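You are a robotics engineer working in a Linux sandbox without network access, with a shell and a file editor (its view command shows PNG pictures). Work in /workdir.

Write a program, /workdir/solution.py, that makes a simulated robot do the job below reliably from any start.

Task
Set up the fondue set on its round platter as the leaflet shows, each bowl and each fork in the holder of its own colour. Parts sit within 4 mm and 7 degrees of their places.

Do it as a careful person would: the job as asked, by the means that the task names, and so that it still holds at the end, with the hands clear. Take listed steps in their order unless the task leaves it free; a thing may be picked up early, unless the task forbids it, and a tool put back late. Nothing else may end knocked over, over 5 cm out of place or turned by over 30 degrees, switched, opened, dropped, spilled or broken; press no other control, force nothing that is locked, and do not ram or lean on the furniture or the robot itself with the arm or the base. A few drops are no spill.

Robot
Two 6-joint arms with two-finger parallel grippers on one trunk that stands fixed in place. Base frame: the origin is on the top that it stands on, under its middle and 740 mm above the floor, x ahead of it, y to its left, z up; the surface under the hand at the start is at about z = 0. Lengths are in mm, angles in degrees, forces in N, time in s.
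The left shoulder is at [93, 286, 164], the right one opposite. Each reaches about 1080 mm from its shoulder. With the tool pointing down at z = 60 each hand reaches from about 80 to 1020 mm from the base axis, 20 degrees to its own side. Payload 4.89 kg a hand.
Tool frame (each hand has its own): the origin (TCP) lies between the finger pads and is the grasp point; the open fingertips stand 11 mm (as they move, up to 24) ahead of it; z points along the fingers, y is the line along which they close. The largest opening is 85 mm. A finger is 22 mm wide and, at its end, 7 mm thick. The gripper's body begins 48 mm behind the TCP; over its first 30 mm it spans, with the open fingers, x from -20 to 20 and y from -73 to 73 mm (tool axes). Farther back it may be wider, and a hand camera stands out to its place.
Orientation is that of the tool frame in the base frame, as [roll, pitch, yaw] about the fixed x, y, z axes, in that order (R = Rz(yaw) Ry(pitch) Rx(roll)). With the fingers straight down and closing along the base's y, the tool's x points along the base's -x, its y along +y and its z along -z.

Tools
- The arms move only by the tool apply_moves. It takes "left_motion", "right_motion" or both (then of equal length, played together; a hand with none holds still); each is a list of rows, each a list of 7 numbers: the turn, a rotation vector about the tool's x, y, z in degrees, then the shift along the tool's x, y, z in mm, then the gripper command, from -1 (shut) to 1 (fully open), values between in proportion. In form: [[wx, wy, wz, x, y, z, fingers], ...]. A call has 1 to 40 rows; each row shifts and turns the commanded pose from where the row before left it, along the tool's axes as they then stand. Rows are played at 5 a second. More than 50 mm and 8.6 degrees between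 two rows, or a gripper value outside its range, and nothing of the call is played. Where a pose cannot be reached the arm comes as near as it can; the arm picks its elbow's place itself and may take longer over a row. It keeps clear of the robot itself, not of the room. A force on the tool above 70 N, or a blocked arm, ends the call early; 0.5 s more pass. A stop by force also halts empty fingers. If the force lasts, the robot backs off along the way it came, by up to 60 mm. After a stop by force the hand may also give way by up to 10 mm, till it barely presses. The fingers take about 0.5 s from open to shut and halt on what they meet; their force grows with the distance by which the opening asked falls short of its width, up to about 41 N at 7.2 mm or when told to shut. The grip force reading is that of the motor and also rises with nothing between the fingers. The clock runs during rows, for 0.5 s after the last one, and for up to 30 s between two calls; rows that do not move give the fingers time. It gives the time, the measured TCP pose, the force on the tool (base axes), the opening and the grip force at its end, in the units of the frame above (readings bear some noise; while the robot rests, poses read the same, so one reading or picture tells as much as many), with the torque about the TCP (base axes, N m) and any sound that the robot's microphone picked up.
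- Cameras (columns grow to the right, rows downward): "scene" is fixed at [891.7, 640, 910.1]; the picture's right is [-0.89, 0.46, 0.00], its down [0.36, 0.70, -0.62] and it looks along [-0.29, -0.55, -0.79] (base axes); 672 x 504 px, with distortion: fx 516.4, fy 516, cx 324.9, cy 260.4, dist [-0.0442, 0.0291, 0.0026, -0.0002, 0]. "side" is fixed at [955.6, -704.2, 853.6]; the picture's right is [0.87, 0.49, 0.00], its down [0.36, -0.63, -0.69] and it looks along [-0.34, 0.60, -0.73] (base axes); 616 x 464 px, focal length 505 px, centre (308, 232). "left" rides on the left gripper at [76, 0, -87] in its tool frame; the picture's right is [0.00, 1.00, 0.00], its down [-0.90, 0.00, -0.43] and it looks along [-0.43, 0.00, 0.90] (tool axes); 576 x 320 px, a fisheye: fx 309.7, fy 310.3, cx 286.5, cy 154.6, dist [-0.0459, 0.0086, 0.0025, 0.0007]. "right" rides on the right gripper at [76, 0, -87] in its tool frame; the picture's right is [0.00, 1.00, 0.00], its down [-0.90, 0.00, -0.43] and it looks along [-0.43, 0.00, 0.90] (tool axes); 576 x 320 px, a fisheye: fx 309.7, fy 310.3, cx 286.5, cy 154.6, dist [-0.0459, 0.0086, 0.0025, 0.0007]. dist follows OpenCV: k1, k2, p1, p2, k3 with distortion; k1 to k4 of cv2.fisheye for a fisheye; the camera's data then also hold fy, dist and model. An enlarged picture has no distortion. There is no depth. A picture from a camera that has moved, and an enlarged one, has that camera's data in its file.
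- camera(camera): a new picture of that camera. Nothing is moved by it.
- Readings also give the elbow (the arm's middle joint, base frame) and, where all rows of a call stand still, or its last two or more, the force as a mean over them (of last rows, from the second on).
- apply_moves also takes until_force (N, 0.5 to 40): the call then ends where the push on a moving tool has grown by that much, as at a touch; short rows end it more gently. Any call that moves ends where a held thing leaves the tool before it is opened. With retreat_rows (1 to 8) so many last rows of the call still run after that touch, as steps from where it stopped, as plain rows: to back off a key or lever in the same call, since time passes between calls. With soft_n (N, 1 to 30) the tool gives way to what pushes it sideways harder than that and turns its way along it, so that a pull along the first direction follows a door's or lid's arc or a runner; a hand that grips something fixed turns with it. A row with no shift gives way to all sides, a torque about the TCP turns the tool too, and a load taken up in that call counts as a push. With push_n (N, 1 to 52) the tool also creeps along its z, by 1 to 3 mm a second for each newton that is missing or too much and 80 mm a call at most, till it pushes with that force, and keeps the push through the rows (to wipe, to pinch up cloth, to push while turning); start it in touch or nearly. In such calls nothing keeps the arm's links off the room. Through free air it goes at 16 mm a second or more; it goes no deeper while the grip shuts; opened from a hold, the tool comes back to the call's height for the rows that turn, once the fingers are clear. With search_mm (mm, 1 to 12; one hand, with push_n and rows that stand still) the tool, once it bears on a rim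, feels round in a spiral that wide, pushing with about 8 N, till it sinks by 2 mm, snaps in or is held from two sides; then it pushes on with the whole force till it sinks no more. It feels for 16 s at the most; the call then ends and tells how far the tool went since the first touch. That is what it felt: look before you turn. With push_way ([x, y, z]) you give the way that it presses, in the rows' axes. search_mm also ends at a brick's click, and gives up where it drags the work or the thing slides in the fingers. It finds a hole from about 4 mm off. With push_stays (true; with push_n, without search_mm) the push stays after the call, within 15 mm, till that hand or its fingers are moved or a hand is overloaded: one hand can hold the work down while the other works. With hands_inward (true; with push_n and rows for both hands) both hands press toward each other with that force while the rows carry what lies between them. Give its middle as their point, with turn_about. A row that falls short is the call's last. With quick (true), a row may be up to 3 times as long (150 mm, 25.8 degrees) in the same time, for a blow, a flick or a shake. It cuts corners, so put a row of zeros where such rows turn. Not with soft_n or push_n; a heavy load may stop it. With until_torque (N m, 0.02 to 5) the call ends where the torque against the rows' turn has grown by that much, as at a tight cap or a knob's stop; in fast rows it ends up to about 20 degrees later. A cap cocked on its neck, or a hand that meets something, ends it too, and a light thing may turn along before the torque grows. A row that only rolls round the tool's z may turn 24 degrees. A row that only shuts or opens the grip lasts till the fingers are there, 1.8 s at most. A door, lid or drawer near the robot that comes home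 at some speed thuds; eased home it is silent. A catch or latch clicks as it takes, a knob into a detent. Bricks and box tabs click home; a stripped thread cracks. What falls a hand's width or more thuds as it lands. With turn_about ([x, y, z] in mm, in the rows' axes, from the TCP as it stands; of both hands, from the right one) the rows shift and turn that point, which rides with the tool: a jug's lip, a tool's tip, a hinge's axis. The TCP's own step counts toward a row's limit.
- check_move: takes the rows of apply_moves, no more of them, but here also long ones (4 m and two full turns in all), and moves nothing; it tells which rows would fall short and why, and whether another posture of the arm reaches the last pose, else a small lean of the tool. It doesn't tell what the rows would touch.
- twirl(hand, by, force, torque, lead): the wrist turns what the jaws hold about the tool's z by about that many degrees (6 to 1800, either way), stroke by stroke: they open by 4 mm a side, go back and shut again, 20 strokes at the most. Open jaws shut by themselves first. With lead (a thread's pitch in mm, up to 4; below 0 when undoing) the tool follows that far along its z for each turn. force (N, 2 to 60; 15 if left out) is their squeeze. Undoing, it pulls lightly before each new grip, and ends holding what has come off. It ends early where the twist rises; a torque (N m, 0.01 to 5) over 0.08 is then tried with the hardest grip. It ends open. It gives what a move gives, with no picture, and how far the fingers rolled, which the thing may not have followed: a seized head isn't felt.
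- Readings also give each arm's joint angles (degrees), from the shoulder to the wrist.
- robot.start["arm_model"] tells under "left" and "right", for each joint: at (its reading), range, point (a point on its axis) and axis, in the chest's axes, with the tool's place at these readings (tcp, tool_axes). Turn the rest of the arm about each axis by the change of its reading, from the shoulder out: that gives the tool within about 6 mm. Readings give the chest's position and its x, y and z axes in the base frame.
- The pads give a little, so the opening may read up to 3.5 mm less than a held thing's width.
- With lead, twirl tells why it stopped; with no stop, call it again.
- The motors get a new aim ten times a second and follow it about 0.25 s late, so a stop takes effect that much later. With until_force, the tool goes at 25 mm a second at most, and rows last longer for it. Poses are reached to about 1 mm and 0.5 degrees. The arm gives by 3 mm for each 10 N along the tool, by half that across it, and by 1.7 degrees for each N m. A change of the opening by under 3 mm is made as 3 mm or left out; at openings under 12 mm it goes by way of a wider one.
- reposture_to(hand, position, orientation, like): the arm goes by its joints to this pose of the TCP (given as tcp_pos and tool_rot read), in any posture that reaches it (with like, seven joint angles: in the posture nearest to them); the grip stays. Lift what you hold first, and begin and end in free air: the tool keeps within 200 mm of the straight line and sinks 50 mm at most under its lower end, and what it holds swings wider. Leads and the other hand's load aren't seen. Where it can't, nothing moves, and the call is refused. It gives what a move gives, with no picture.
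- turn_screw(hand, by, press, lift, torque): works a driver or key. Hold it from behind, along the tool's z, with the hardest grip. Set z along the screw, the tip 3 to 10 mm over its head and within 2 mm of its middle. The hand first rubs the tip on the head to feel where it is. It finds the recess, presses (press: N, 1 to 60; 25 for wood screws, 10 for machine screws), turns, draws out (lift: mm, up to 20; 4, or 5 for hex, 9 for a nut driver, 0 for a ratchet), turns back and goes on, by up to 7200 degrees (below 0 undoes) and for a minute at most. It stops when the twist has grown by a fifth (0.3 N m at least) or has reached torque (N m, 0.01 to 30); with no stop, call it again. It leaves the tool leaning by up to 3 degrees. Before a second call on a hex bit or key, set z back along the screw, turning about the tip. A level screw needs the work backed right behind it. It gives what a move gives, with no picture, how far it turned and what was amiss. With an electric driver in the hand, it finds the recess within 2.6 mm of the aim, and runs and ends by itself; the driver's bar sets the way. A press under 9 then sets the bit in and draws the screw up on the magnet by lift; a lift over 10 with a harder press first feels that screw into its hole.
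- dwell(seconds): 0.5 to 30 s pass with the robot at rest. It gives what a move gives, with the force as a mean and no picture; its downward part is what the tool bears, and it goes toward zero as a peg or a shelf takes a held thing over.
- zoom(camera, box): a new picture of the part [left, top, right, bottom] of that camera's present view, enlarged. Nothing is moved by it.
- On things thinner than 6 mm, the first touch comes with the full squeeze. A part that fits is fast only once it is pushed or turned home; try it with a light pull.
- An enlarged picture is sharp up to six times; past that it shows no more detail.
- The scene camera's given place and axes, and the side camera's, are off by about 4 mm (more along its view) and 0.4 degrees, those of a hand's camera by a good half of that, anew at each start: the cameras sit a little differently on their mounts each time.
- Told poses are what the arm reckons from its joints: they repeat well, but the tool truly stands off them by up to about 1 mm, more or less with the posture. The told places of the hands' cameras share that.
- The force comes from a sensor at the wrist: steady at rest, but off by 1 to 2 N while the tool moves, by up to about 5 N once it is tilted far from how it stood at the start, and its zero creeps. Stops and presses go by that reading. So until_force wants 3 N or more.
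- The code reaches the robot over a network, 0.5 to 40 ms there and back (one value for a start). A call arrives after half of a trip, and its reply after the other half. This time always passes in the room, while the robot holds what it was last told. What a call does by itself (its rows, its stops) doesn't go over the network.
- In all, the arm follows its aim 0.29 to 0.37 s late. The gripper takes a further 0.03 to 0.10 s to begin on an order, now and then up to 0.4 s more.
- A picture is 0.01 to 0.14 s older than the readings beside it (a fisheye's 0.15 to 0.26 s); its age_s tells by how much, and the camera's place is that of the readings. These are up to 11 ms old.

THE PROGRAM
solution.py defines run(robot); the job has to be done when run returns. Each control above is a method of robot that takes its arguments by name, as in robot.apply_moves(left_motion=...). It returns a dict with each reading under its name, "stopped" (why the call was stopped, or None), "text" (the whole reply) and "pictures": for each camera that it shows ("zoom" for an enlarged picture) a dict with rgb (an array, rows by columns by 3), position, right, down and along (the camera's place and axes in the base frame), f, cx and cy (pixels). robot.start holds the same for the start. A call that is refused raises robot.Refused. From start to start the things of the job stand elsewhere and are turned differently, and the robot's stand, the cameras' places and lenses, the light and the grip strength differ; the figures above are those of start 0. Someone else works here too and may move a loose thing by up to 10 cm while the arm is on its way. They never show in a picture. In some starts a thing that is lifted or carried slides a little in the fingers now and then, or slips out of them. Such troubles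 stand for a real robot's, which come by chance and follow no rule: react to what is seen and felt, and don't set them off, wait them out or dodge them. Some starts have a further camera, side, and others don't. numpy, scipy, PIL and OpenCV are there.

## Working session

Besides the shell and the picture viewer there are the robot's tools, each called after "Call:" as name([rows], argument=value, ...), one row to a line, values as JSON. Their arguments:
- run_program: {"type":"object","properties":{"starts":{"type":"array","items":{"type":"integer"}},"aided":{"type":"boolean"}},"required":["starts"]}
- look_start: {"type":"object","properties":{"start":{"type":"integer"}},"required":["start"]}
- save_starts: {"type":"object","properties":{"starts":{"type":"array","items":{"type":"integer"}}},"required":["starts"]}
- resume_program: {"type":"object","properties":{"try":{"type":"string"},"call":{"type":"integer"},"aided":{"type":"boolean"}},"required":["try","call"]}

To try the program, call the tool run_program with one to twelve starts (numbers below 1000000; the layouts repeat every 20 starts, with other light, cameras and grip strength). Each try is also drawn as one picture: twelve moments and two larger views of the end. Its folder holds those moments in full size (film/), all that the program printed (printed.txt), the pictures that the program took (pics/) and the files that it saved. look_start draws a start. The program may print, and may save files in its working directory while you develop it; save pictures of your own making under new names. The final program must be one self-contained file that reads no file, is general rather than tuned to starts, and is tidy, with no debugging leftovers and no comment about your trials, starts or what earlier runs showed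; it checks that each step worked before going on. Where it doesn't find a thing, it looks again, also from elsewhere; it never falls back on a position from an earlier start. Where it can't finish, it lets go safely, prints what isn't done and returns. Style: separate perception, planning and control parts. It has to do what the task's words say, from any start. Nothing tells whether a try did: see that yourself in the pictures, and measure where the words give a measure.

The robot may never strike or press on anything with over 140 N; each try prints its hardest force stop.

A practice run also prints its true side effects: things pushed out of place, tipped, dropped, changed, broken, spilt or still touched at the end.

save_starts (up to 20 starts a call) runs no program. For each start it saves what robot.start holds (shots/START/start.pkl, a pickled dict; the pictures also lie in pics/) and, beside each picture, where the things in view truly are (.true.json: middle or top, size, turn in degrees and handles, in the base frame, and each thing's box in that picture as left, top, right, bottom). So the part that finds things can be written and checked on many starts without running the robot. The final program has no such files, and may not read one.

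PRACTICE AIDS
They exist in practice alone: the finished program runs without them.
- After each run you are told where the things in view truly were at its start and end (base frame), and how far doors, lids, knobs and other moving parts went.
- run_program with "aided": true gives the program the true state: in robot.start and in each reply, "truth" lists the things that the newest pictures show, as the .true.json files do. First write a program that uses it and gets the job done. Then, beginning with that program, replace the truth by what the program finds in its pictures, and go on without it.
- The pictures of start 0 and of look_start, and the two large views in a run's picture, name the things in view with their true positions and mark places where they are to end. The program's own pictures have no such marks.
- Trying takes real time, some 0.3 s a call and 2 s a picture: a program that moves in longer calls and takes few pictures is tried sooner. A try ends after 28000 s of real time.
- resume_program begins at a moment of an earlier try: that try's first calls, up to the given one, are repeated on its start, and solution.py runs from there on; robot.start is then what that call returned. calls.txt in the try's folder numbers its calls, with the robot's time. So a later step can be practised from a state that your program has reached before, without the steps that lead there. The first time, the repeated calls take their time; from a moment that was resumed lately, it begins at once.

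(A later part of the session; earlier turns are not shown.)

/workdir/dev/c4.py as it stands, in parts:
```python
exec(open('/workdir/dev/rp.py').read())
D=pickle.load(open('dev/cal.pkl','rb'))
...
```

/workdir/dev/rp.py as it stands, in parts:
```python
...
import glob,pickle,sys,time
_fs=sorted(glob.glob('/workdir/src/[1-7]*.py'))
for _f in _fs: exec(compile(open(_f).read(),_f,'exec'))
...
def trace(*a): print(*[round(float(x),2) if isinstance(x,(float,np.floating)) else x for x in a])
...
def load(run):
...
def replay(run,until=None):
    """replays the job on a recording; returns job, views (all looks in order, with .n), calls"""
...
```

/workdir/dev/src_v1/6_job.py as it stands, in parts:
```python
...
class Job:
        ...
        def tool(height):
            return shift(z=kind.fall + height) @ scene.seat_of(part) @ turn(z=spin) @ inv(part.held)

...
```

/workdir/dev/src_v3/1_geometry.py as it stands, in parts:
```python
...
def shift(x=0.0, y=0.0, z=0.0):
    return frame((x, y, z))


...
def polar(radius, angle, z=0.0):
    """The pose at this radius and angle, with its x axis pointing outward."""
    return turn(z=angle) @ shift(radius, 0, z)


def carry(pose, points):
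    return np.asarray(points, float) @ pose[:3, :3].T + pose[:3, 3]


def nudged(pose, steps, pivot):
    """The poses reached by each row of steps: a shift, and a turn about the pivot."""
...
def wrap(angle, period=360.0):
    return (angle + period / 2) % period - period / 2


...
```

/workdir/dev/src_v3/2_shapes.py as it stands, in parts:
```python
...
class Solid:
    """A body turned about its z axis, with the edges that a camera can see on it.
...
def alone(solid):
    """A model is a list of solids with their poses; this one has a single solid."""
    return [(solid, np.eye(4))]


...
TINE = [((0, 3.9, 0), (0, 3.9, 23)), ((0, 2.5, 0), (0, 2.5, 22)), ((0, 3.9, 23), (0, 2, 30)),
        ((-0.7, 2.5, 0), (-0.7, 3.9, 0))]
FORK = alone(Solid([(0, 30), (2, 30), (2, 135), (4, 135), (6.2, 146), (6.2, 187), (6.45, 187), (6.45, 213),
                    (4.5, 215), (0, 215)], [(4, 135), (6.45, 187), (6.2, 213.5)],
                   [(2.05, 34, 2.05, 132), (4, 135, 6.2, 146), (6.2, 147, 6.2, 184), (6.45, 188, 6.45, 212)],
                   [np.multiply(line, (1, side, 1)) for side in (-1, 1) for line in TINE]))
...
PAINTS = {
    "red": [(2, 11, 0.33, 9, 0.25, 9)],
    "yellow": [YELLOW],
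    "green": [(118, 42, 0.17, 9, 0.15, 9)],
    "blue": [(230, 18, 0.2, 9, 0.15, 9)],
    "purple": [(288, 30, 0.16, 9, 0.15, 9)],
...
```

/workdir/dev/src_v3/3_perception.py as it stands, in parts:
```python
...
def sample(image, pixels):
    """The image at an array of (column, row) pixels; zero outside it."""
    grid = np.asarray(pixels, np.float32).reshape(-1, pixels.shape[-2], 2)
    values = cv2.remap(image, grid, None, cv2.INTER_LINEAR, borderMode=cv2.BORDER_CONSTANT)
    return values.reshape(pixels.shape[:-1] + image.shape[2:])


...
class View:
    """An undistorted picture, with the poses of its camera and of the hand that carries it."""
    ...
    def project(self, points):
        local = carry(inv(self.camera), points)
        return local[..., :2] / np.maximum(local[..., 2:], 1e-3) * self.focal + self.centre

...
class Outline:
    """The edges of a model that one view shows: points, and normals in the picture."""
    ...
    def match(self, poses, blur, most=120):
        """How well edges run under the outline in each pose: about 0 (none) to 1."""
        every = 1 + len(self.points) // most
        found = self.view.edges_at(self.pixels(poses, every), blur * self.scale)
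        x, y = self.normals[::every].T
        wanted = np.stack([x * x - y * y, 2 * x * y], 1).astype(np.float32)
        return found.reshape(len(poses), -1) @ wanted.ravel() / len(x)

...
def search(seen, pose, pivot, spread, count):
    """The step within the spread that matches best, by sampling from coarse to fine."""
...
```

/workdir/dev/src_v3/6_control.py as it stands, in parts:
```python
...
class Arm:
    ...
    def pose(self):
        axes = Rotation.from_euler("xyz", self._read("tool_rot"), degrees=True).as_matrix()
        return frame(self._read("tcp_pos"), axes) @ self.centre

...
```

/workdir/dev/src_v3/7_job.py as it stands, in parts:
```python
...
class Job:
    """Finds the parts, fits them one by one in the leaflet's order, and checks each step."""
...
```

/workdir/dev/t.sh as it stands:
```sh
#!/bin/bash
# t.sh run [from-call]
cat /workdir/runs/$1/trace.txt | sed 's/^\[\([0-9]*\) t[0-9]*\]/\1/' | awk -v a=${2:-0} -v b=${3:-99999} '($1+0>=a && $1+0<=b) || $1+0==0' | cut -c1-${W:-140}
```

View /workdir/v/a.png

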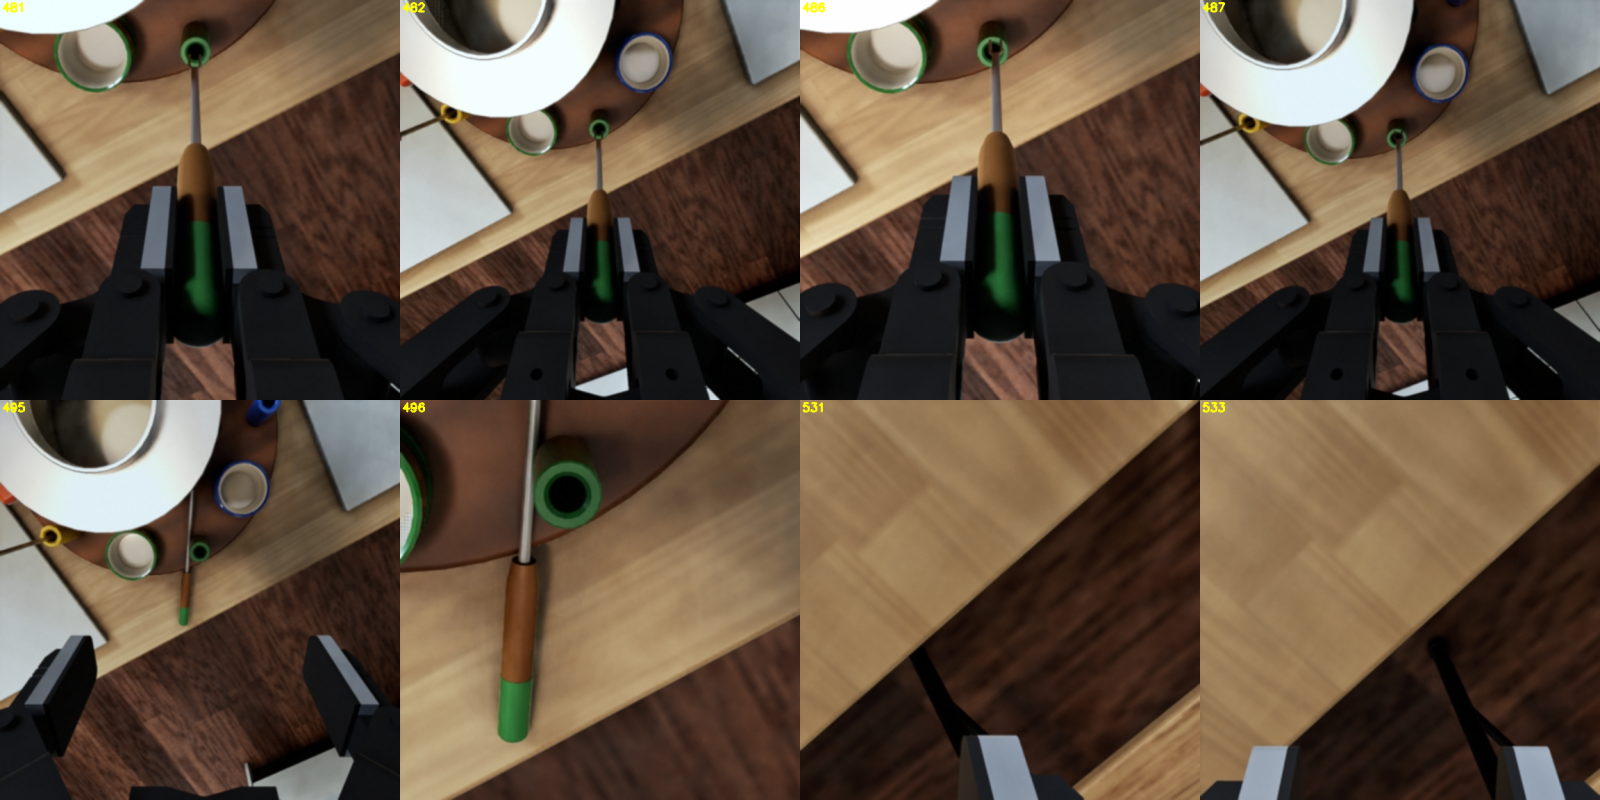

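```bash
cd /workdir
cat > /tmp/t3.py <<'E'
import pickle,glob,numpy as np,json
for d in sorted(glob.glob('runs/02[12]_*')):
    f=open(d+'/calls.pkl','rb'); last={}; cam=None
    while True:
        try: n,kw,r=pickle.load(f)
        except Exception: break
        if n=='start': cam={k:np.round(v['position']) for k,v in r['pictures'].items() if k in('scene','side')}; fo=r['pictures']['scene']['f']
        T=r.get('truth') or []
        if isinstance(T,dict): T=T.get('things',[])
        for t in T:
            if 'fork' in t['name'] and abs(t['centre'][1])<200 and t['centre'][2]<132:
                last[(round(t['centre'][0]/100-.3),round(t['centre'][1]/100+.3))]=(t['tilt'])
    print(d,list(last.values()),cam,fo)
print(t)
E
python3 /tmp/t3.py; for d in runs/02[12]_*; do echo $d $(grep -E 'verify' $d/trace.txt | tail -5 | grep -oE 'verify \([^)]*\)' | sed 's/verify//' ); done
```

```text
runs/021_start0 [] {'scene': array([892., 640., 910.]), 'side': array([ 956., -704.,  854.])} 516.4
runs/021_start11 [] {'scene': array([1150., -615.,  805.]), 'side': array([1544.,  812., 1384.])} 501.0
runs/021_start12 [] {'scene': array([ 933., -642.,  935.]), 'side': array([ -7., 131., 960.])} 474.7
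runs/021_start3 [] {'scene': array([1104.,  671.,  700.]), 'side': array([ 754., -849.,  700.])} 587.3
runs/021_start7 [0, 7, 7] {'scene': array([ 753., -720.,  874.]), 'side': array([1011.,  576.,  874.])} 466.1
runs/021_start9 [0, 7, 2, 7] {'scene': array([1414., -944., 1420.]), 'side': array([ 986., -454.,  990.])} 658.7
runs/022_start1 [5, 6, 102] {'scene': array([1131., -660.,  728.]), 'side': array([ 1527., -1150.,  1136.])} 503.2
runs/022_start11 [4, 6, 7] {'scene': array([1150., -615.,  805.]), 'side': array([1544.,  812., 1384.])} 501.0
runs/022_start12 [7, 6, 4] {'scene': array([ 933., -642.,  935.]), 'side': array([ -7., 131., 960.])} 474.7
runs/022_start2 [7, 6, 3] {'scene': array([ 928., -793.,  734.]), 'side': array([ 1592., -1020.,  1238.])} 559.4
runs/022_start4 [5, 6, 4] {'scene': array([1170., -561.,  797.]), 'side': array([1156.,  543.,  797.])} 500.8
runs/022_start5 [9] {'scene': array([1018., -594.,  884.]), 'side': array([1138.,  806., 1108.])} 518.5
{'name': 'fondue fork', 'centre': [705.0, 442.0, 119.0], 'size': [13.0, 13.0, 215.0], 'yaw': 90.0, 'tilt': 5, 'foot_top_z': [12.0, 227.0]}
runs/021_start0 (0.2 -0.3 0.0 h0.0 t0.0) (0.8 -0.4 0.6 h0.0 t0.0) (-0.1 0.2 0.1 h-0.0 t0.0) (0.1 1.2 0.2 h-1.0 t0.0) (0.0 0.7 -0.7 h-0.0 t0.0)
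runs/021_start11 (-0.2 -0.7 -0.1 h-0.0 t0.0) (-0.5 -0.1 -0.1 h-0.0 t0.0) (0.1 -0.3 -0.1 h0.0 t0.0) (0.5 0.0 -0.1 h0.0 t0.0) (0.1 -0.0 0.1 h-0.1 t0.0)
runs/021_start12 (0.6 -1.3 -0.1 h-0.0 t0.0) (-0.6 -0.5 -0.2 h0.0 t0.0) (0.3 0.5 -0.1 h0.0 t0.0) (-0.2 0.2 -0.0 h-0.0 t0.0) (1.8 -1.7 -0.1 h-0.0 t0.0)
runs/021_start3 (-0.1 0.1 0.3 h0.0 t0.0) (0.4 0.2 0.5 h-0.0 t0.0) (0.2 0.5 0.1 h0.0 t0.0) (-2.3 0.7 0.1 h1.4 t0.0) (0.0 -0.9 -0.6 h0.0 t0.0)
runs/021_start7 (-0.5 -1.2 -0.0 h0.0 t0.5) (1.4 0.1 -0.1 h0.0 t6.9) (-1.2 -0.5 -0.1 h0.0 t6.8) (-1.1 0.2 0.0 h-0.0 t6.1) (1.0 -0.7 -0.1 h-0.1 t6.7)
runs/021_start9 (1.1 -0.7 -0.1 h-0.0 t6.8) (-0.1 0.1 -0.0 h-0.0 t2.6) (1.4 -0.6 -0.1 h-0.1 t6.8) (-1.5 0.5 -0.0 h-0.0 t6.3) (-1.0 0.5 -0.1 h-0.1 t6.2)
runs/022_start1 (1.0 3.4 -0.0 h-1.0 t0.0) (1.6 -1.0 0.4 h-0.0 t0.0) (0.2 1.3 -0.0 h-0.0 t4.6) (-0.6 1.9 0.0 h0.0 t6.0) (1.6 1.5 -0.0 h0.2 t6.2)
runs/022_start11 (0.5 0.8 -0.0 h0.0 t4.2) (1.3 1.1 -0.0 h0.1 t5.4) (1.1 1.4 0.0 h0.2 t6.0) (-2.6 -0.2 -0.0 h-0.4 t11.5) (-1.6 -1.9 0.0 h0.0 t5.5)
runs/022_start12 (-1.2 1.2 -0.1 h-0.2 t6.4) (1.0 1.5 -0.0 h0.1 t5.8) (-0.3 -0.2 -0.0 h0.0 t3.9) (0.5 -0.1 0.0 h0.0 t3.8) (1.3 -1.2 -0.0 h-0.2 t6.6)
runs/022_start2 (-1.4 0.9 -0.0 h-0.2 t6.4) (-0.6 1.9 -0.0 h0.0 t5.9) (-1.5 0.5 -0.1 h0.0 t3.3) (-0.3 0.6 0.1 h0.0 t3.1) (-2.0 0.4 0.0 h0.0 t3.3)
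runs/022_start4 (-0.1 -0.2 -0.0 h0.1 t4.4) (-0.7 1.4 0.0 h-0.1 t5.7) (-0.2 -0.0 -0.0 h0.0 t3.6) (-1.6 -1.0 -0.0 h0.1 t5.7) (-1.5 -1.6 0.0 h0.1 t5.6)
runs/022_start5 (0.3 -0.4 0.2 h-0.0 t0.0) (0.4 -0.3 0.7 h0.0 t0.0) (-0.8 -0.6 -0.0 h0.0 t0.0) (1.0 -1.5 -0.1 h-1.0 t0.0) (1.3 0.2 0.1 h0.0 t0.0)
```

```bash
cd /workdir && python3 - <<'E'
import re,glob
for d in sorted(glob.glob('runs/0[12][0-9]_*/trace.txt')):
    part=''
    for l in open(d):
        m=re.search(r'\] inspect ([a-z ]+) \(',l)
        if m: part=m.group(1)
        if ' held ' in l and '[' in l[3:] and 'MISHAP' not in l and 'fork' not in part:
            v=[float(x) for x in re.findall(r'-?\d+\.\d*',l.split('held')[1])]
            if len(v)==14 and v[13]>v[6]+0.04: print(d[5:17],part,l.strip()[:130])
        if 'left the tool' in l: print(d[5:17],l.strip()[:100])
E
```

```text
013_start0/t [248 t470] MISHAP yellow bowl the left hand fell short by 403 mm (stopped in row 7 (left hand): the 
021_start0/t trivet [222 t416]   held [ 0.  -0.5  1.1] [ 2.  -0.4  2. ] 0.32 [ 0.3 -0.8  2.3] [ 1.4 -0.6  2.7] 0.38
021_start0/t [241 t451] MISHAP red bowl the left hand fell short by 220 mm (stopped in row 5 (left hand): the hel
021_start11/ cup [85 t172]   held [-0.6  0.  -0.1] [ 0.  -0.1  0. ] 0.32 [ 0.9  0.  -0.6] [ 0.1 -7.3  0. ] 0.54
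021_start11/ crown [123 t239]   held [-0.9  2.8  0.2] [ 0.2 -0.5 -0. ] 0.43 [-2.1  2.8  1.8] [ 0.6 -1.3 -0. ] 0.5
021_start3/t crown [123 t229]   held [-1.1  0.   0.5] [ 0.   1.5 -0. ] 0.42 [-0.8  0.  -0. ] [ 0.3  3.3 -0. ] 0.56
021_start3/t trivet [209 t388]   held [-1.2  0.8  0.5] [2.  0.8 1.8] 0.31 [-1.1  0.6  1. ] [1.8 1.2 2.3] 0.37
021_start7/t trivet [209 t385]   held [ 0.3 -1.2  0.2] [-0.2  0.   1.4] 0.28 [ 0.7 -1.4  0.7] [-0.2 -0.   2.3] 0.35
022_start1/t [143 t298] MISHAP leg the left hand fell short by 380 mm (stopped in row 6 (left hand): the held thi
022_start1/t [323 t652] MISHAP purple bowl the left hand fell short by 150 mm (stopped in row 4 (left hand): the 
022_start1/t guard [415 t831]   held [0.2 0.8 0.4] [ 0.5  0.6 -0.2] 0.31 [-0.5 -0.  -0.9] [0.3 2.9 0.1] 0.47
022_start1/t guard [420 t838]   held [-0.   0.2 -1. ] [ 0.3  1.3 -0. ] 0.42 [-0.2  0.  -0.6] [0.2 2.2 0. ] 0.48
022_start11/ pan [304 t609]   held [-1.3  1.  -0.3] [ 0.2  0.3 -1.6] 0.49 [-3.3  1.1 -0.3] [-0.1 -0.7 -0.8] 0.57
022_start12/ pan [327 t613]   held [-0.7 -3.3  0.1] [ 1.   0.1 -0.9] 0.23 [ 2.1 -1.8 -0.3] [ 1.1 -0.2 -2.8] 0.4
022_start4/t pan [303 t571]   held [ 0.3 -2.7  1.3] [ 1.5 -0.7 -0.3] 0.47 [ 2.8 -1.3  5.5] [0.8 0.1 1.7] 0.6
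```

```bash
cd /workdir && cat > /tmp/t3.py <<'E'
import pickle,glob,numpy as np,json
from scipy.spatial.transform import Rotation as R
for d in sorted(glob.glob('runs/013_*')+glob.glob('runs/014_*')+glob.glob('runs/02[12]_*')):
    try: f=open(d+'/calls.pkl','rb')
    except: continue
    ref=None; i=-1; out=[]
    while True:
        try: n,kw,r=pickle.load(f); i+=1
        except Exception: break
        if n!='apply_moves': continue
        h='left' if 'left_motion' in kw else 'right'
        w=r[h+'_grip_width']; ask=(kw[h+'_motion'][-1][6]+1)*42.5
        if w<ask+2: ref=None; continue
        p=np.array(r[h+'_tcp_pos']); A=R.from_euler('xyz',r[h+'_tool_rot'],degrees=True).as_matrix()
        T=r.get('truth') or []
        if isinstance(T,dict): T=T.get('things',[])
        if ref is None:
            c=[(np.linalg.norm(np.array(t['centre'])+(0,0,80*('fork' in t['name']))-p)-(60 if 'pan' in t['name'] or 'ring' in t['name'] else 0),t) for t in T if 'platter' not in t['name']]
            if not c: continue
            t=min(c,key=lambda x:x[0])[1]; ref=(t['name'],A.T@(t['centre']-p),i); continue
        c=[A.T@(t['centre']-p)-ref[1] for t in T if t['name']==ref[0]]
        if c:
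            e=min(c,key=np.linalg.norm)
            if 2.6<np.linalg.norm(e)<40 and i-ref[2]<=2: out.append(f"{i} {ref[0].split()[-1]} {np.round(e)}")
    print(d[5:],'; '.join(out))
E
python3 /tmp/t3.py
```

```text
013_start0 102 crown [ 0. -0.  3.]; 318 guard [-1.  0. 21.]; 337 leg [-0.  0. 18.]
013_start3 
014_start0 
014_start11 
014_start12 
014_start3 
014_start7 263 bowl [-0.  1. 21.]; 282 ring [-0.  0. 21.]
014_start9 
021_start0 220 ring [-0. -1.  4.]; 340 guard [ 0. -0. 19.]; 359 leg [ 0.  0. 20.]
021_start11 331 ring [0. 1. 3.]; 332 ring [-0. -0.  3.]
021_start12 
021_start3 206 ring [-0. -0.  3.]; 207 ring [-0. -1.  4.]; 284 guard [-0. -0. 20.]; 303 leg [-0. -0. 19.]
021_start7 284 bowl [-0.  0. 20.]; 303 leg [ 0. -0. 19.]
021_start9 266 bowl [-0. -0. 17.]; 285 leg [-0.  0. 19.]
022_start1 142 leg [ 0.  1. 25.]; 303 guard [ 0.  0. 20.]; 322 leg [ 0.  0. 19.]; 365 leg [-0. -0. 19.]
022_start11 183 ring [-0.  0.  3.]; 184 ring [-0. -0.  4.]; 261 guard [ 0.  1. 20.]; 280 leg [ 0. -0. 20.]
022_start12 284 guard [-0. -0. 20.]; 303 leg [-0. -0. 21.]
022_start2 260 guard [-1. -0. 20.]; 279 leg [-0.  0. 19.]
022_start4 260 bowl [-0.  0. 20.]; 279 leg [ 0.  0. 20.]; 301 pan [-1. -1.  6.]
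022_start5 260 guard [ 0.  0. 20.]; 279 leg [-0.  0. 19.]
```

```bash
cd /workdir && cat > dev/dump_held.py <<'E'
# dump_held.py SRC RUN... : replays runs with an older source and stores every held_pose input
import sys,os
os.environ['OMP_NUM_THREADS']='1'; os.environ['OPENBLAS_NUM_THREADS']='1'
exec(open('/workdir/dev/rp.py').read().replace("/workdir/src/","/workdir/"+sys.argv[1]+"/"))
cv2.setNumThreads(1)
def trace(*a): pass
for run in sys.argv[2:]:
    D=[]; old=Job.see_held
    def see_held(s,arm,part,goal):
        prior=arm.held.copy(); vs=old(s,arm,part,goal)
        D.append(dict(name=part.name,sort=part.sort,colour=part.colour,prior=prior,post=arm.held.copy(),n=vs[0].n,goal=goal,
            views=[dict(rgb=v.rgb,f=v.focal,c=v.centre,tool=v.tool,mount=v.mount,opening=v.opening,white=v.white) for v in vs]))
        return vs
    Job.see_held=see_held
    if run=='022_start5': Job.look_round=(lambda o:(lambda s: o(s) if not s.scene.parts else sys.exit()))(Job.look_round)
    job,V,C=replay(run); Job.see_held=old
    pickle.dump(D,open(f'/workdir/dev/held_{run}.pkl','wb')); print(run,len(D),flush=True)
    del job,V,C
E
(python3 dev/dump_held.py dev/src_v3 022_start2 022_start4 022_start1 > /tmp/d1.log 2>&1 &) ; timeout 570 python3 dev/dump_held.py dev/src_v3 022_start11 022_start12 022_start5; cat /tmp/d1.log
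```

```text
The fondue set is complete.
022_start11 27
The fondue set is complete.
022_start12 23
The fondue set is complete.
022_start2 19
The fondue set is complete.
022_start4 19
```

```bash
cd /workdir && for s in 11 12 2 4; do echo == $s; W=130 dev/t.sh 022_start$s | awk '/inspect/{name=$3" "$4} /gap/{n[name]++; if($3=="True"&&0)x=1; g[name]=g[name]" "$NF} /MISHAP/{print} END{for(k in n) printf "%s:%s | ",substr(k,1,12),g[k]; print ""}'; done; ls dev/held*; cat /tmp/d1.log; pgrep -f dump_held
```

```text
== 11
leg (679.1: -0.4] | tin (509.9: 0.5] | red bowl: -0.5] | crown (724.1: 4.9] | purple fork: -0.5] | yellow fork: -0.9] | leg (679.4: ] | pan (534.8: ] | blue bowl: ] | trivet (635.: -0.4] | red fork: -0.8] | purple bowl: -0.2] | green bowl: 0.5] | yellow bowl: -0.5] | blue fork: -1.7] | guard (465.0: 6.9] 7.4] 7.6] 5.4] 8.1] 6.9] ] 7.5] 0.3] | green fork: ] | cup (423.0: 5.3] | leg (679.0: ] | 
== 12
guard (465.3: 0.9] | pan (506.5: 1.2] | red bowl: 0.8] | crown (702.2: ] | cup (419.1: 0.1] | purple fork: -1.4] | yellow fork: -1.7] | blue bowl: 0.7] | tin (506.2: 0.4] | leg (679.7: -0.4] | red fork: -0.9] | trivet (655.: 0.4] | leg (679.9: 1.2] | purple bowl: ] | green bowl: 1.1] | yellow bowl: 0.7] | blue fork: -0.4] | green fork: -0.9] | leg (680.4: 9.9] 9.3] 9.4] 8.7] -0.5] | 
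== 2
pan (480.7: 2.4] | red bowl: 1.3] | leg (681.1: 1.5] | leg (680.6: ] | purple fork: 0.8] | yellow fork: ] | leg (681.2: 1.1] | blue bowl: ] | trivet (638.: 0.2] | red fork: -0.9] | purple bowl: 1.1] | green bowl: 1.4] | yellow bowl: -0.1] | blue fork: -1.1] | guard (466.8: 0.4] | tin (511.5: 0.2] | green fork: ] | crown (693.5: 6.5] | cup (424.9: 0.3] | 
== 4
pan (473.7: 0.3] | red bowl: -0.9] | purple fork: -1.2] | yellow fork: 0.1] | tin (508.3: 0.8] | cup (421.1: 0.3] | blue bowl: 0.2] | leg (679.5: -0.2] | leg (679.7: 0.7] 0.5] | red fork: -1.3] | guard (439.2: 0.2] | purple bowl: -0.5] | green bowl: 1.5] | yellow bowl: 0.5] | trivet (633.: ] | blue fork: -2.8] | green fork: ] | crown (711.3: 4.6] | 
dev/held_022_start11.pkl
dev/held_022_start12.pkl
dev/held_022_start2.pkl
dev/held_022_start4.pkl
The fondue set is complete.
022_start2 19
The fondue set is complete.
022_start4 19
16972
```

```bash
cd /workdir && sleep 120; ls dev/held*; cat > dev/hl.py <<'E'
exec(open('/workdir/dev/rp.py').read())
def mkview(d):
    v=View.__new__(View); v.image=d['rgb'].astype(np.float32); v.size=np.array(v.image.shape[1::-1]); v.focal=d['f']; v.centre=d['c']
    v.tool,v.mount,v.opening,v.white=d['tool'],d['mount'],d['opening'],d['white']; v._fields={}; v._paints={}; return v
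def held(sort=None):
    for f in sorted(glob.glob('/workdir/dev/held_*.pkl')):
        for d in pickle.load(open(f,'rb')):
            if sort in(None,d['sort']): d['run']=f.split('held_')[1][:-4]; d['views']=[mkview(v) for v in d['views']]; yield d
E
cat > /tmp/t4.py <<'E'
exec(open('dev/hl.py').read())
rows=[]; first={}
for d in held('fork'):
    key=(d['run'],d['name']); 
    if key in first and len([1 for r in rows if r[0]==key])>=3: continue
    prior=first.setdefault(key,d['prior']); v=d['views'][0]; P=v.tool@prior
    eye=carry(inv(P),v.eye); f=np.append(eye[:2]/norm(eye[:2]),0); side=np.cross([0,0,1],f)
    s=np.arange(-10,225,0.25); t=np.arange(-9,9.1,0.25)
    r=np.interp(s,[0,30,31,133,135,146,215],[0,0,2,2,4,6.2,6.45])
    pts=s[None,:,None]*np.array([0,0,1])+t[:,None,None]*side+r[None,:,None]*f
    im=np.clip(sample(v.image,v.project(carry(P,pts))),0,255); im=(255*(im/255)**0.7).astype(np.uint8)
    for z in (0,135,187,215):
        c=int((z+10)*4); im[:8,c]=im[-8:,c]=(0,255,255)
    cv2.putText(im,f"{d['run'][9:]} {d['n']}",(200,14),0,.45,(255,255,0),1); rows.append((key,im))
ims=[r[1] for r in rows]; ims+=[ims[0]*0]*(len(ims)%2); h=len(ims)//2
cv2.imwrite('v/a.png',np.hstack([np.vstack(ims[:h]),np.vstack(ims[h:])])[...,::-1]); print(len(rows))
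E
python3 /tmp/t4.py
```

```text
dev/held_022_start11.pkl
dev/held_022_start12.pkl
dev/held_022_start2.pkl
dev/held_022_start4.pkl
20
```

View /workdir/v/a.png

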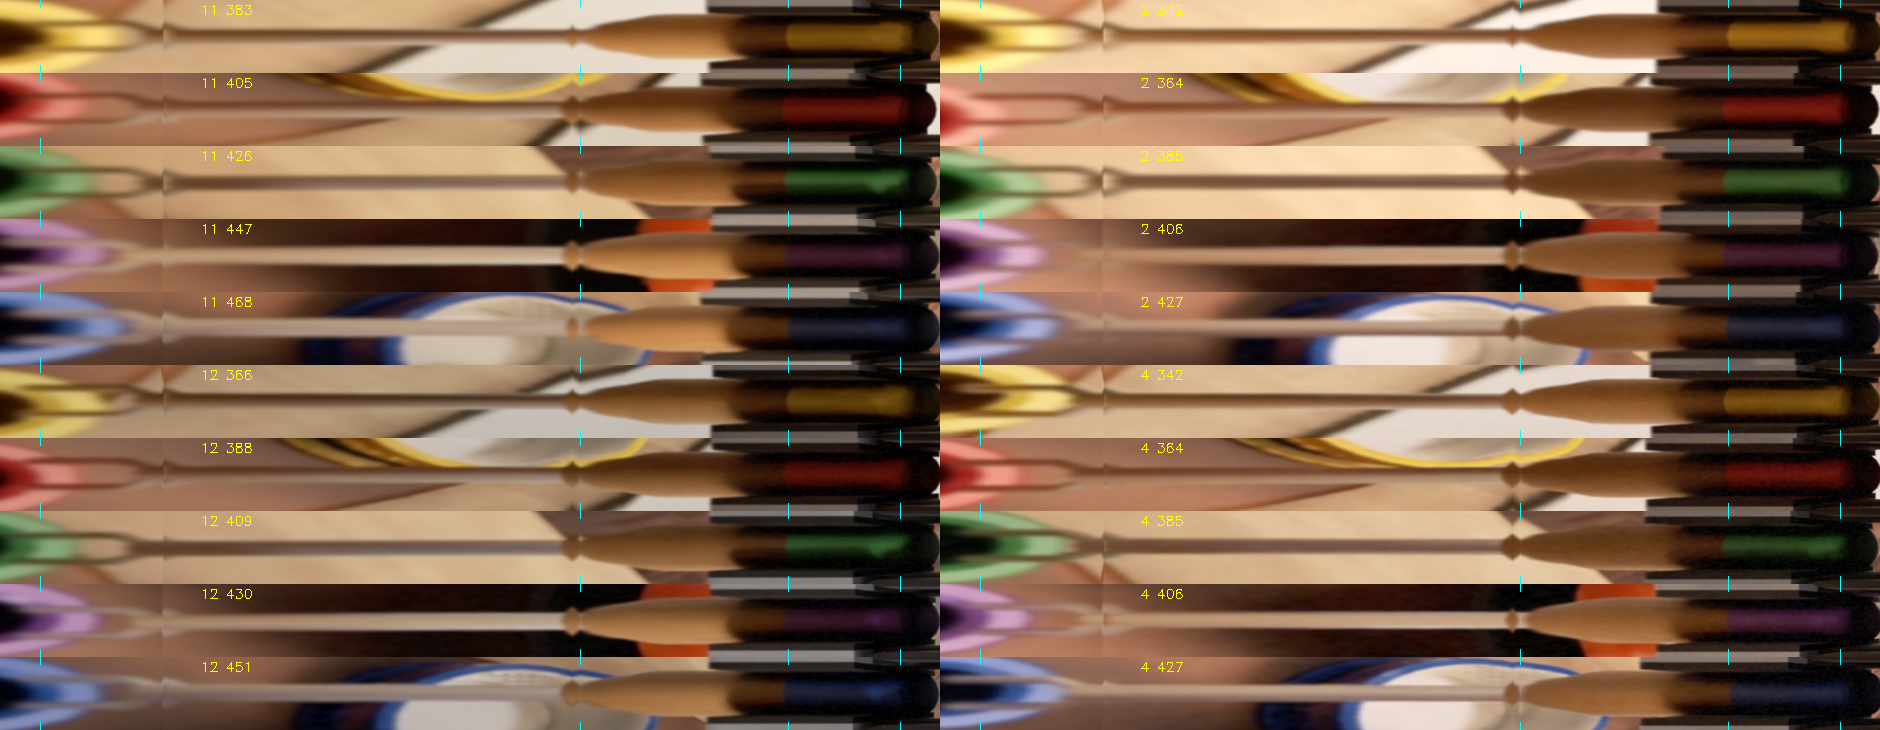

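```bash
cd /workdir && cat /tmp/d1.log; pgrep -f dump_held; timeout 300 python3 dev/dump_held.py dev/src_v3 022_start5; ls dev/held*; cat > /tmp/t5.py <<'E'
exec(open('dev/hl.py').read())
WOOD=26
def cap_edge(view,colour,pose):
    z=np.arange(165,205,0.2); facing=np.degrees(np.arctan2(*carry(inv(pose),view.eye)[1::-1]))
    points=np.array([carry(pose@polar(6.3,facing+a),np.outer(z,(0,0,1))) for a in (-24,-12,0,12,24)])
    hue=cv2.cvtColor(np.float32(sample(view.image,view.project(points)).mean(0,keepdims=True)/view.white),cv2.COLOR_RGB2HSV)[0,:,0]
    like=np.clip(abs(wrap(hue-WOOD))-abs(wrap(hue-PAINTS[colour][0][0])),-6,6)
    return z[np.cumsum(like).argmin()],hue
NECK=alone(Solid(FORK[0][0].section,[(4,135)],[(4,135,6.2,146)]))
TI=alone(Solid(FORK[0][0].section,[],[],[np.multiply(line, (1, side, 1)) for side in (-1, 1) for line in TINE]))
first={}
import matplotlib; matplotlib.use('Agg'); import matplotlib.pyplot as plt
fig,ax=plt.subplots(2,1,figsize=(14,10))
for d in held('fork'):
    key=(d['run'],d['name']); prior=first.setdefault(key,d['prior']); v=d['views'][0]; P=v.tool@prior
    if d['n']>360 and d['run']=='022_start5': continue
    z,hue=cap_edge(v,d['colour'],P); P=P@shift(z=z-186.5)
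    A=np.arange(-10,10.01,0.2); piv=carry(P,(0,0,187)); poses=np.array([nudged(P,[0,0,0,*(a*v.tool[:3,1])],piv)[0] for a in A]); out=[]
    for k,M in enumerate((NECK,TI)):
        o=Outline(v,M,P); sc=o.match(poses,0.4); ax[k].plot(A,sc); out+=[len(o.points),A[sc.argmax()].round(1),sc.max().round(2)]
    print(d['run'][9:],d['n'],d['colour'],round(z,1),hue[[10,60,150]].round(),*out)
plt.savefig('v/a.png')
E
python3 /tmp/t5.py
```

```text
The fondue set is complete.
022_start2 19
The fondue set is complete.
022_start4 19
leg: the left hand fell short by 380 mm (stopped in row 6 (left hand): the held thing left the tool; the commanded pose is now the measured one)
purple bowl: the left hand fell short by 150 mm (stopped in row 4 (left hand): the held thing left the tool; the commanded pose is now the measured one)
green fork: it does not sit in its place
green fork: it is not where it was seen
green fork: it is not where it was seen
green fork: it is not where it was seen
green fork: it is not where it was seen
green fork: it is not where it was seen
Not done: green fork, purple fork, blue fork
022_start1 20
yellow fork: it does not go into its holder
replay ended: SystemExit()
022_start5 48
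dev/held_022_start1.pkl
dev/held_022_start11.pkl
dev/held_022_start12.pkl
dev/held_022_start2.pkl
dev/held_022_start4.pkl
dev/held_022_start5.pklTraceback (most recent call last):
  File "/tmp/t5.py", line 12, in <module>
    import matplotlib; matplotlib.use('Agg'); import matplotlib.pyplot as plt
    ^^^^^^^^^^^^^^^^^
ModuleNotFoundError: No module named 'matplotlib'
```

```bash
cd /workdir && python3 - <<'E'
s=open('/tmp/t5.py').read()
s=s.replace("import matplotlib; matplotlib.use('Agg'); import matplotlib.pyplot as plt\nfig,ax=plt.subplots(2,1,figsize=(14,10))","cv=np.full((800,1010,3),255,np.uint8); rg=np.random.default_rng(0)")
s=s.replace("ax[k].plot(A,sc);","cv2.polylines(cv,[np.int32(np.c_[(A+10)*50,330+400*k-sc*400])],False,[int(x) for x in rg.integers(0,220,3)],1,cv2.LINE_AA);")
s=s.replace("plt.savefig('v/a.png')","cv[:,500]=0; cv[330]=cv[730]=0; cv2.imwrite('v/a.png',cv)")
open('/tmp/t5.py','w').write(s)
E
python3 /tmp/t5.py
```

```text
1 438 yellow 204.8 [30. 25. 37.] 16 10.0 0.47 38 1.8 0.2
1 460 red 185.6 [26. 19.  3.] 15 -0.2 0.38 38 -10.0 0.17
1 481 green 185.6 [ 27.  25. 128.] 15 0.8 0.45 38 0.8 0.26
1 486 green 185.6 [ 27.  24. 128.] 15 1.0 0.54 38 1.2 0.26
11 383 yellow 204.8 [27. 20. 32.] 16 10.0 0.44 38 2.0 0.23
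11 405 red 184.2 [24. 18.  3.] 17 -0.6 0.41 38 -0.2 0.27
11 426 green 186.0 [ 25.  20. 110.] 17 -0.2 0.38 38 -0.0 0.41
11 447 purple 187.2 [ 28.  23. 333.] 17 1.4 0.43 38 -10.0 0.29
11 468 blue 187.0 [ 28.  22. 238.] 17 0.4 0.48 38 -2.8 0.26
12 366 yellow 204.8 [27. 20. 32.] 16 10.0 0.44 38 1.6 0.21
12 388 red 182.4 [24. 15.  2.] 15 -1.8 0.44 38 -0.0 0.35
12 409 green 186.0 [ 26.  21. 114.] 17 0.2 0.35 38 0.4 0.32
12 430 purple 186.2 [ 27.  21. 330.] 16 0.6 0.4 38 -5.8 0.22
12 451 blue 185.6 [ 28.  22. 233.] 16 -0.0 0.38 38 -0.0 0.16
2 342 yellow 204.8 [25. 22. 32.] 15 10.0 0.56 38 2.0 0.29
2 364 red 184.8 [23. 18.  3.] 17 -0.6 0.49 38 -0.2 0.44
2 385 green 185.8 [ 24.  21. 102.] 17 -0.2 0.46 38 -0.2 0.42
2 406 purple 204.8 [ 25.  22. 338.] 16 10.0 0.36 38 -4.0 0.25
2 427 blue 186.6 [ 25.  22. 244.] 17 0.4 0.48 38 -0.0 0.19
4 342 yellow 204.8 [26. 23. 31.] 16 10.0 0.43 38 2.0 0.22
4 364 red 184.0 [23. 17.  4.] 15 -1.0 0.44 38 0.2 0.34
4 385 green 185.6 [ 25.  18. 107.] 15 -0.0 0.44 38 -8.2 0.22
4 406 purple 187.0 [ 26.  24. 321.] 15 0.4 0.42 38 -6.2 0.26
4 427 blue 187.4 [ 27.  23. 237.] 17 0.8 0.4 38 -3.2 0.25
5 342 yellow 204.8 [29. 18. 31.] 16 10.0 0.43 38 1.8 0.23
5 348 yellow 204.8 [29. 22. 34.] 16 10.0 0.4 38 -2.4 0.3
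5 354 yellow 204.8 [29. 23. 33.] 16 10.0 0.37 38 -9.0 0.29
5 360 yellow 204.8 [29. 20. 33.] 16 10.0 0.33 38 -1.2 0.29
```

View /workdir/v/a.png

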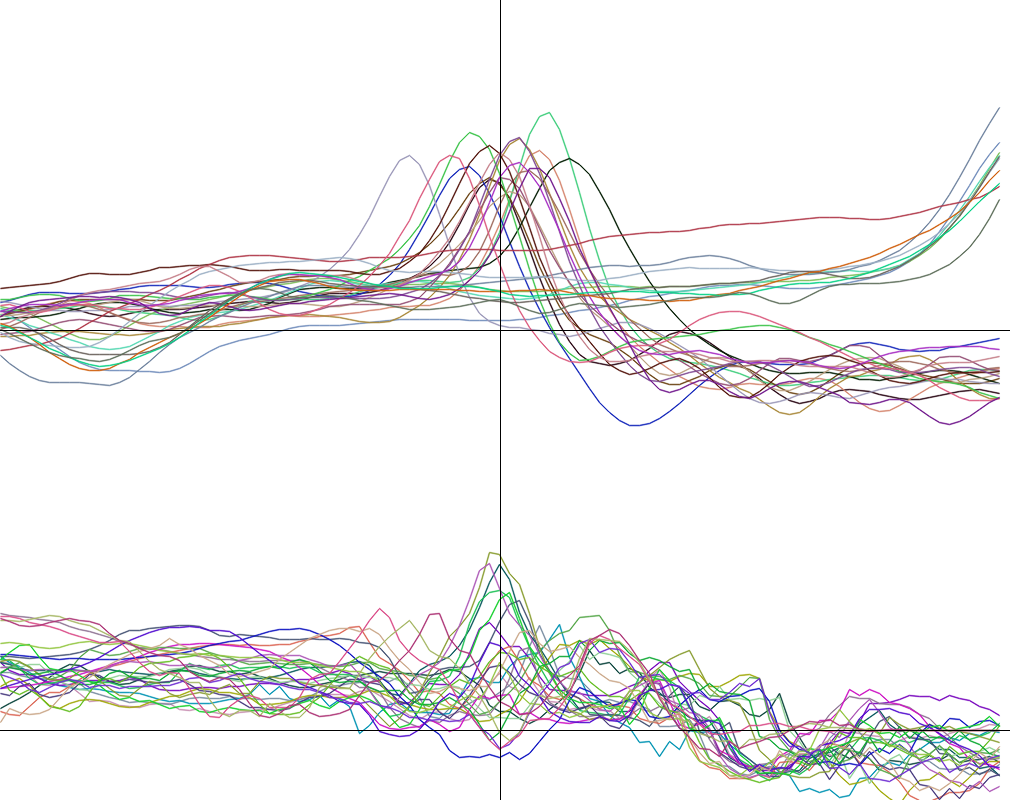

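```bash
cd /workdir && cat > /tmp/t5.py <<'E'
exec(open('dev/hl.py').read())
NECK=alone(Solid(FORK[0][0].section,[(4,135)],[(4,135,6.2,146)]))
def cap_edge(view,pose,dbg=False):
    z=np.arange(164,204,0.2); facing=np.degrees(np.arctan2(*carry(inv(pose),view.eye)[1::-1]))
    points=np.array([carry(pose@polar(6.3,facing+a),np.outer(z,(0,0,1))) for a in range(-24,25,6)])
    colours=sample(view.image,view.project(points)).mean(0,keepdims=True)/np.float32(view.white)
    colours=cv2.blur(colours,(9,1))
    hue=cv2.cvtColor(colours,cv2.COLOR_RGB2HSV)[0,:,0]
    step=np.minimum(abs(wrap(hue[16:]-hue[:-16])),25)*norm(colours[0,16:]-colours[0,:-16],axis=1)**0.0
    grad=norm(colours[0,9:-7]-colours[0,7:-9],axis=1)/colours[0,8:-8].sum(1)
    m=step**2*grad; z=z[8:-8]; k=m.argmax()
    if dbg: return z[k],m[abs(z-z[k])>4].max()/m[k],z[abs(z-z[k])>4][m[abs(z-z[k])>4].argmax()]
    return z[k]
def held_fork(view,held):
    pose=view.tool@held
    for _ in range(2):
        pose=pose@shift(z=cap_edge(view,pose)-186.3)
        A=np.arange(-12,12.01,0.1); poses=nudged(pose,np.c_[np.zeros((len(A),3)),np.outer(A,view.tool[:3,1])],carry(pose,(0,0,187)))
        sc=Outline(view,NECK,pose).match(poses,0.4); pose=poses[sc.argmax()]
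    return inv(view.tool)@pose,sc.max()
first={}; rg=np.random.default_rng(1)
for d in held('fork'):
    key=(d['run'],d['name']); prior=first.setdefault(key,d['prior']); v=d['views'][0]; P=v.tool@prior
    if d['n']>400 and d['run']=='022_start5': continue
    H,sc=held_fork(v,prior); errs=[]
    for k in range(12):
        pr=nudged(prior,[rg.normal()*.5,0,rg.uniform(-14,3),0,rg.uniform(-6,6),0],np.array([0,0,5.]))[0]
        errs.append(norm((held_fork(v,pr)[0]-H)[:3,3]))
    print(d['run'][9:],d['n'],d['colour'],np.array(cap_edge(v,P,True)),'tip',(H-prior)[:3,3].round(1),round(float(sc),2),np.sort(errs)[-3:].round(1))
E
python3 /tmp/t5.py
```

```text
1 438 yellow [186.2    0.02 172.8 ] tip [1.  0.  0.2] 0.49 [1.4 1.9 2. ]
1 460 red [186.     0.03 172.2 ] tip [0.7 0.  0.2] 0.38 [1.4 1.5 1.6]
1 481 green [185.6   0.  172.2] tip [2.9 0.  0.8] 0.44 [1.3 1.4 2.1]
1 486 green [185.6   0.  172. ] tip [3.3 0.  0.8] 0.53 [2.4 2.5 2.9]
11 383 yellow [186.     0.03 171.8 ] tip [-0.7  0.   0.2] 0.54 [1.5 1.6 1.7]
11 405 red [185.     0.02 171.2 ] tip [0.  0.  1.2] 0.42 [2.  2.1 2.5]
11 426 green [185.8    0.01 173.4 ] tip [-0.7  0.   0.4] 0.38 [1.4 1.8 2.6]
11 447 purple [186.2    0.01 172.8 ] tip [ 2.9 -0.   0.2] 0.42 [ 4.  68.  68.2]
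11 468 blue [186.8   0.  171.6] tip [ 1.  -0.  -0.4] 0.48 [1.7 2.3 3.1]
12 366 yellow [186.2    0.03 172.6 ] tip [0.3 0.  0.2] 0.48 [1.9 2.2 2.3]
12 388 red [185.6    0.05 172.  ] tip [-0.   0.   0.8] 0.46 [1.8 1.8 2.7]
12 409 green [186.     0.01 173.  ] tip [ 0.7 -0.   0.4] 0.35 [1.4 1.4 1.5]
12 430 purple [185.8    0.02 172.  ] tip [1.3 0.  0.6] 0.38 [  2.2  91.7 100.6]
12 451 blue [185.6    0.01 172.  ] tip [ 0.7 -0.   0.6] 0.38 [1.7 1.7 2. ]
2 342 yellow [186.4   0.  172.8] tip [-0.7 -0.   0. ] 0.57 [1.3 1.3 1.5]
2 364 red [185.4    0.01 174.2 ] tip [-0.3  0.   1. ] 0.5 [1.8 2.  2.9]
2 385 green [185.6   0.  199.2] tip [-1.  -0.   0.8] 0.48 [1.8 1.9 2.1]
2 406 purple [185.4   0.  173.2] tip [ 1.3 -0.   0.8] 0.37 [1.2 2.  2.6]
2 427 blue [186.2   0.  191.8] tip [ 1. -0. -0.] 0.48 [1.  1.1 1.2]
4 342 yellow [185.4    0.01 173.2 ] tip [-0.  0.  1.] 0.5 [2.3 2.4 3.7]
4 364 red [185.8    0.02 173.8 ] tip [0.3 0.  0.6] 0.43 [1.4 1.4 2.1]
4 385 green [185.4    0.01 172.2 ] tip [ 0. -0.  1.] 0.44 [2.1 2.1 2.2]
4 406 purple [186.6   0.  172.4] tip [ 0.7  0.  -0.2] 0.42 [  2.3   2.7 108.4]
4 427 blue [187.4   0.  170.6] tip [ 2.3  0.  -1. ] 0.4 [1.4 2.  2.8]
5 342 yellow [185.8    0.04 172.8 ] tip [ 0.7 -0.   0.4] 0.49 [1.1 2.2 2.5]
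5 348 yellow [186.     0.04 172.2 ] tip [ 0.3 -0.   0.4] 0.45 [1.4 2.  2.6]
5 354 yellow [185.8    0.05 172.6 ] tip [ 0.7 -0.   0.4] 0.41 [1.2 1.8 2.3]
5 360 yellow [186.     0.05 172.6 ] tip [1.  0.  0.4] 0.42 [1.2 1.8 2.4]
5 366 yellow [185.8    0.05 172.4 ] tip [ 0.7 -0.   0.4] 0.42 [1.5 2.1 2.2]
5 372 yellow [185.8    0.04 172.4 ] tip [ 1.  -0.   0.4] 0.41 [1.3 1.7 2.9]
5 378 yellow [186.     0.03 172.2 ] tip [ 2.6 -0.   0.4] 0.41 [1.  1.5 1.9]
5 384 yellow [186.     0.03 172.4 ] tip [2.6 0.  0.4] 0.39 [2.1 2.7 2.9]
5 390 yellow [186.     0.03 172.2 ] tip [2.9 0.  0.4] 0.43 [1.3 1.4 2.4]
5 396 yellow [186.     0.04 172.4 ] tip [2.6 0.  0.4] 0.4 [1.6 2.1 2.7]/tmp/t5.py:10: RuntimeWarning: divide by zero encountered in divide
  grad=norm(colours[0,9:-7]-colours[0,7:-9],axis=1)/colours[0,8:-8].sum(1)
```

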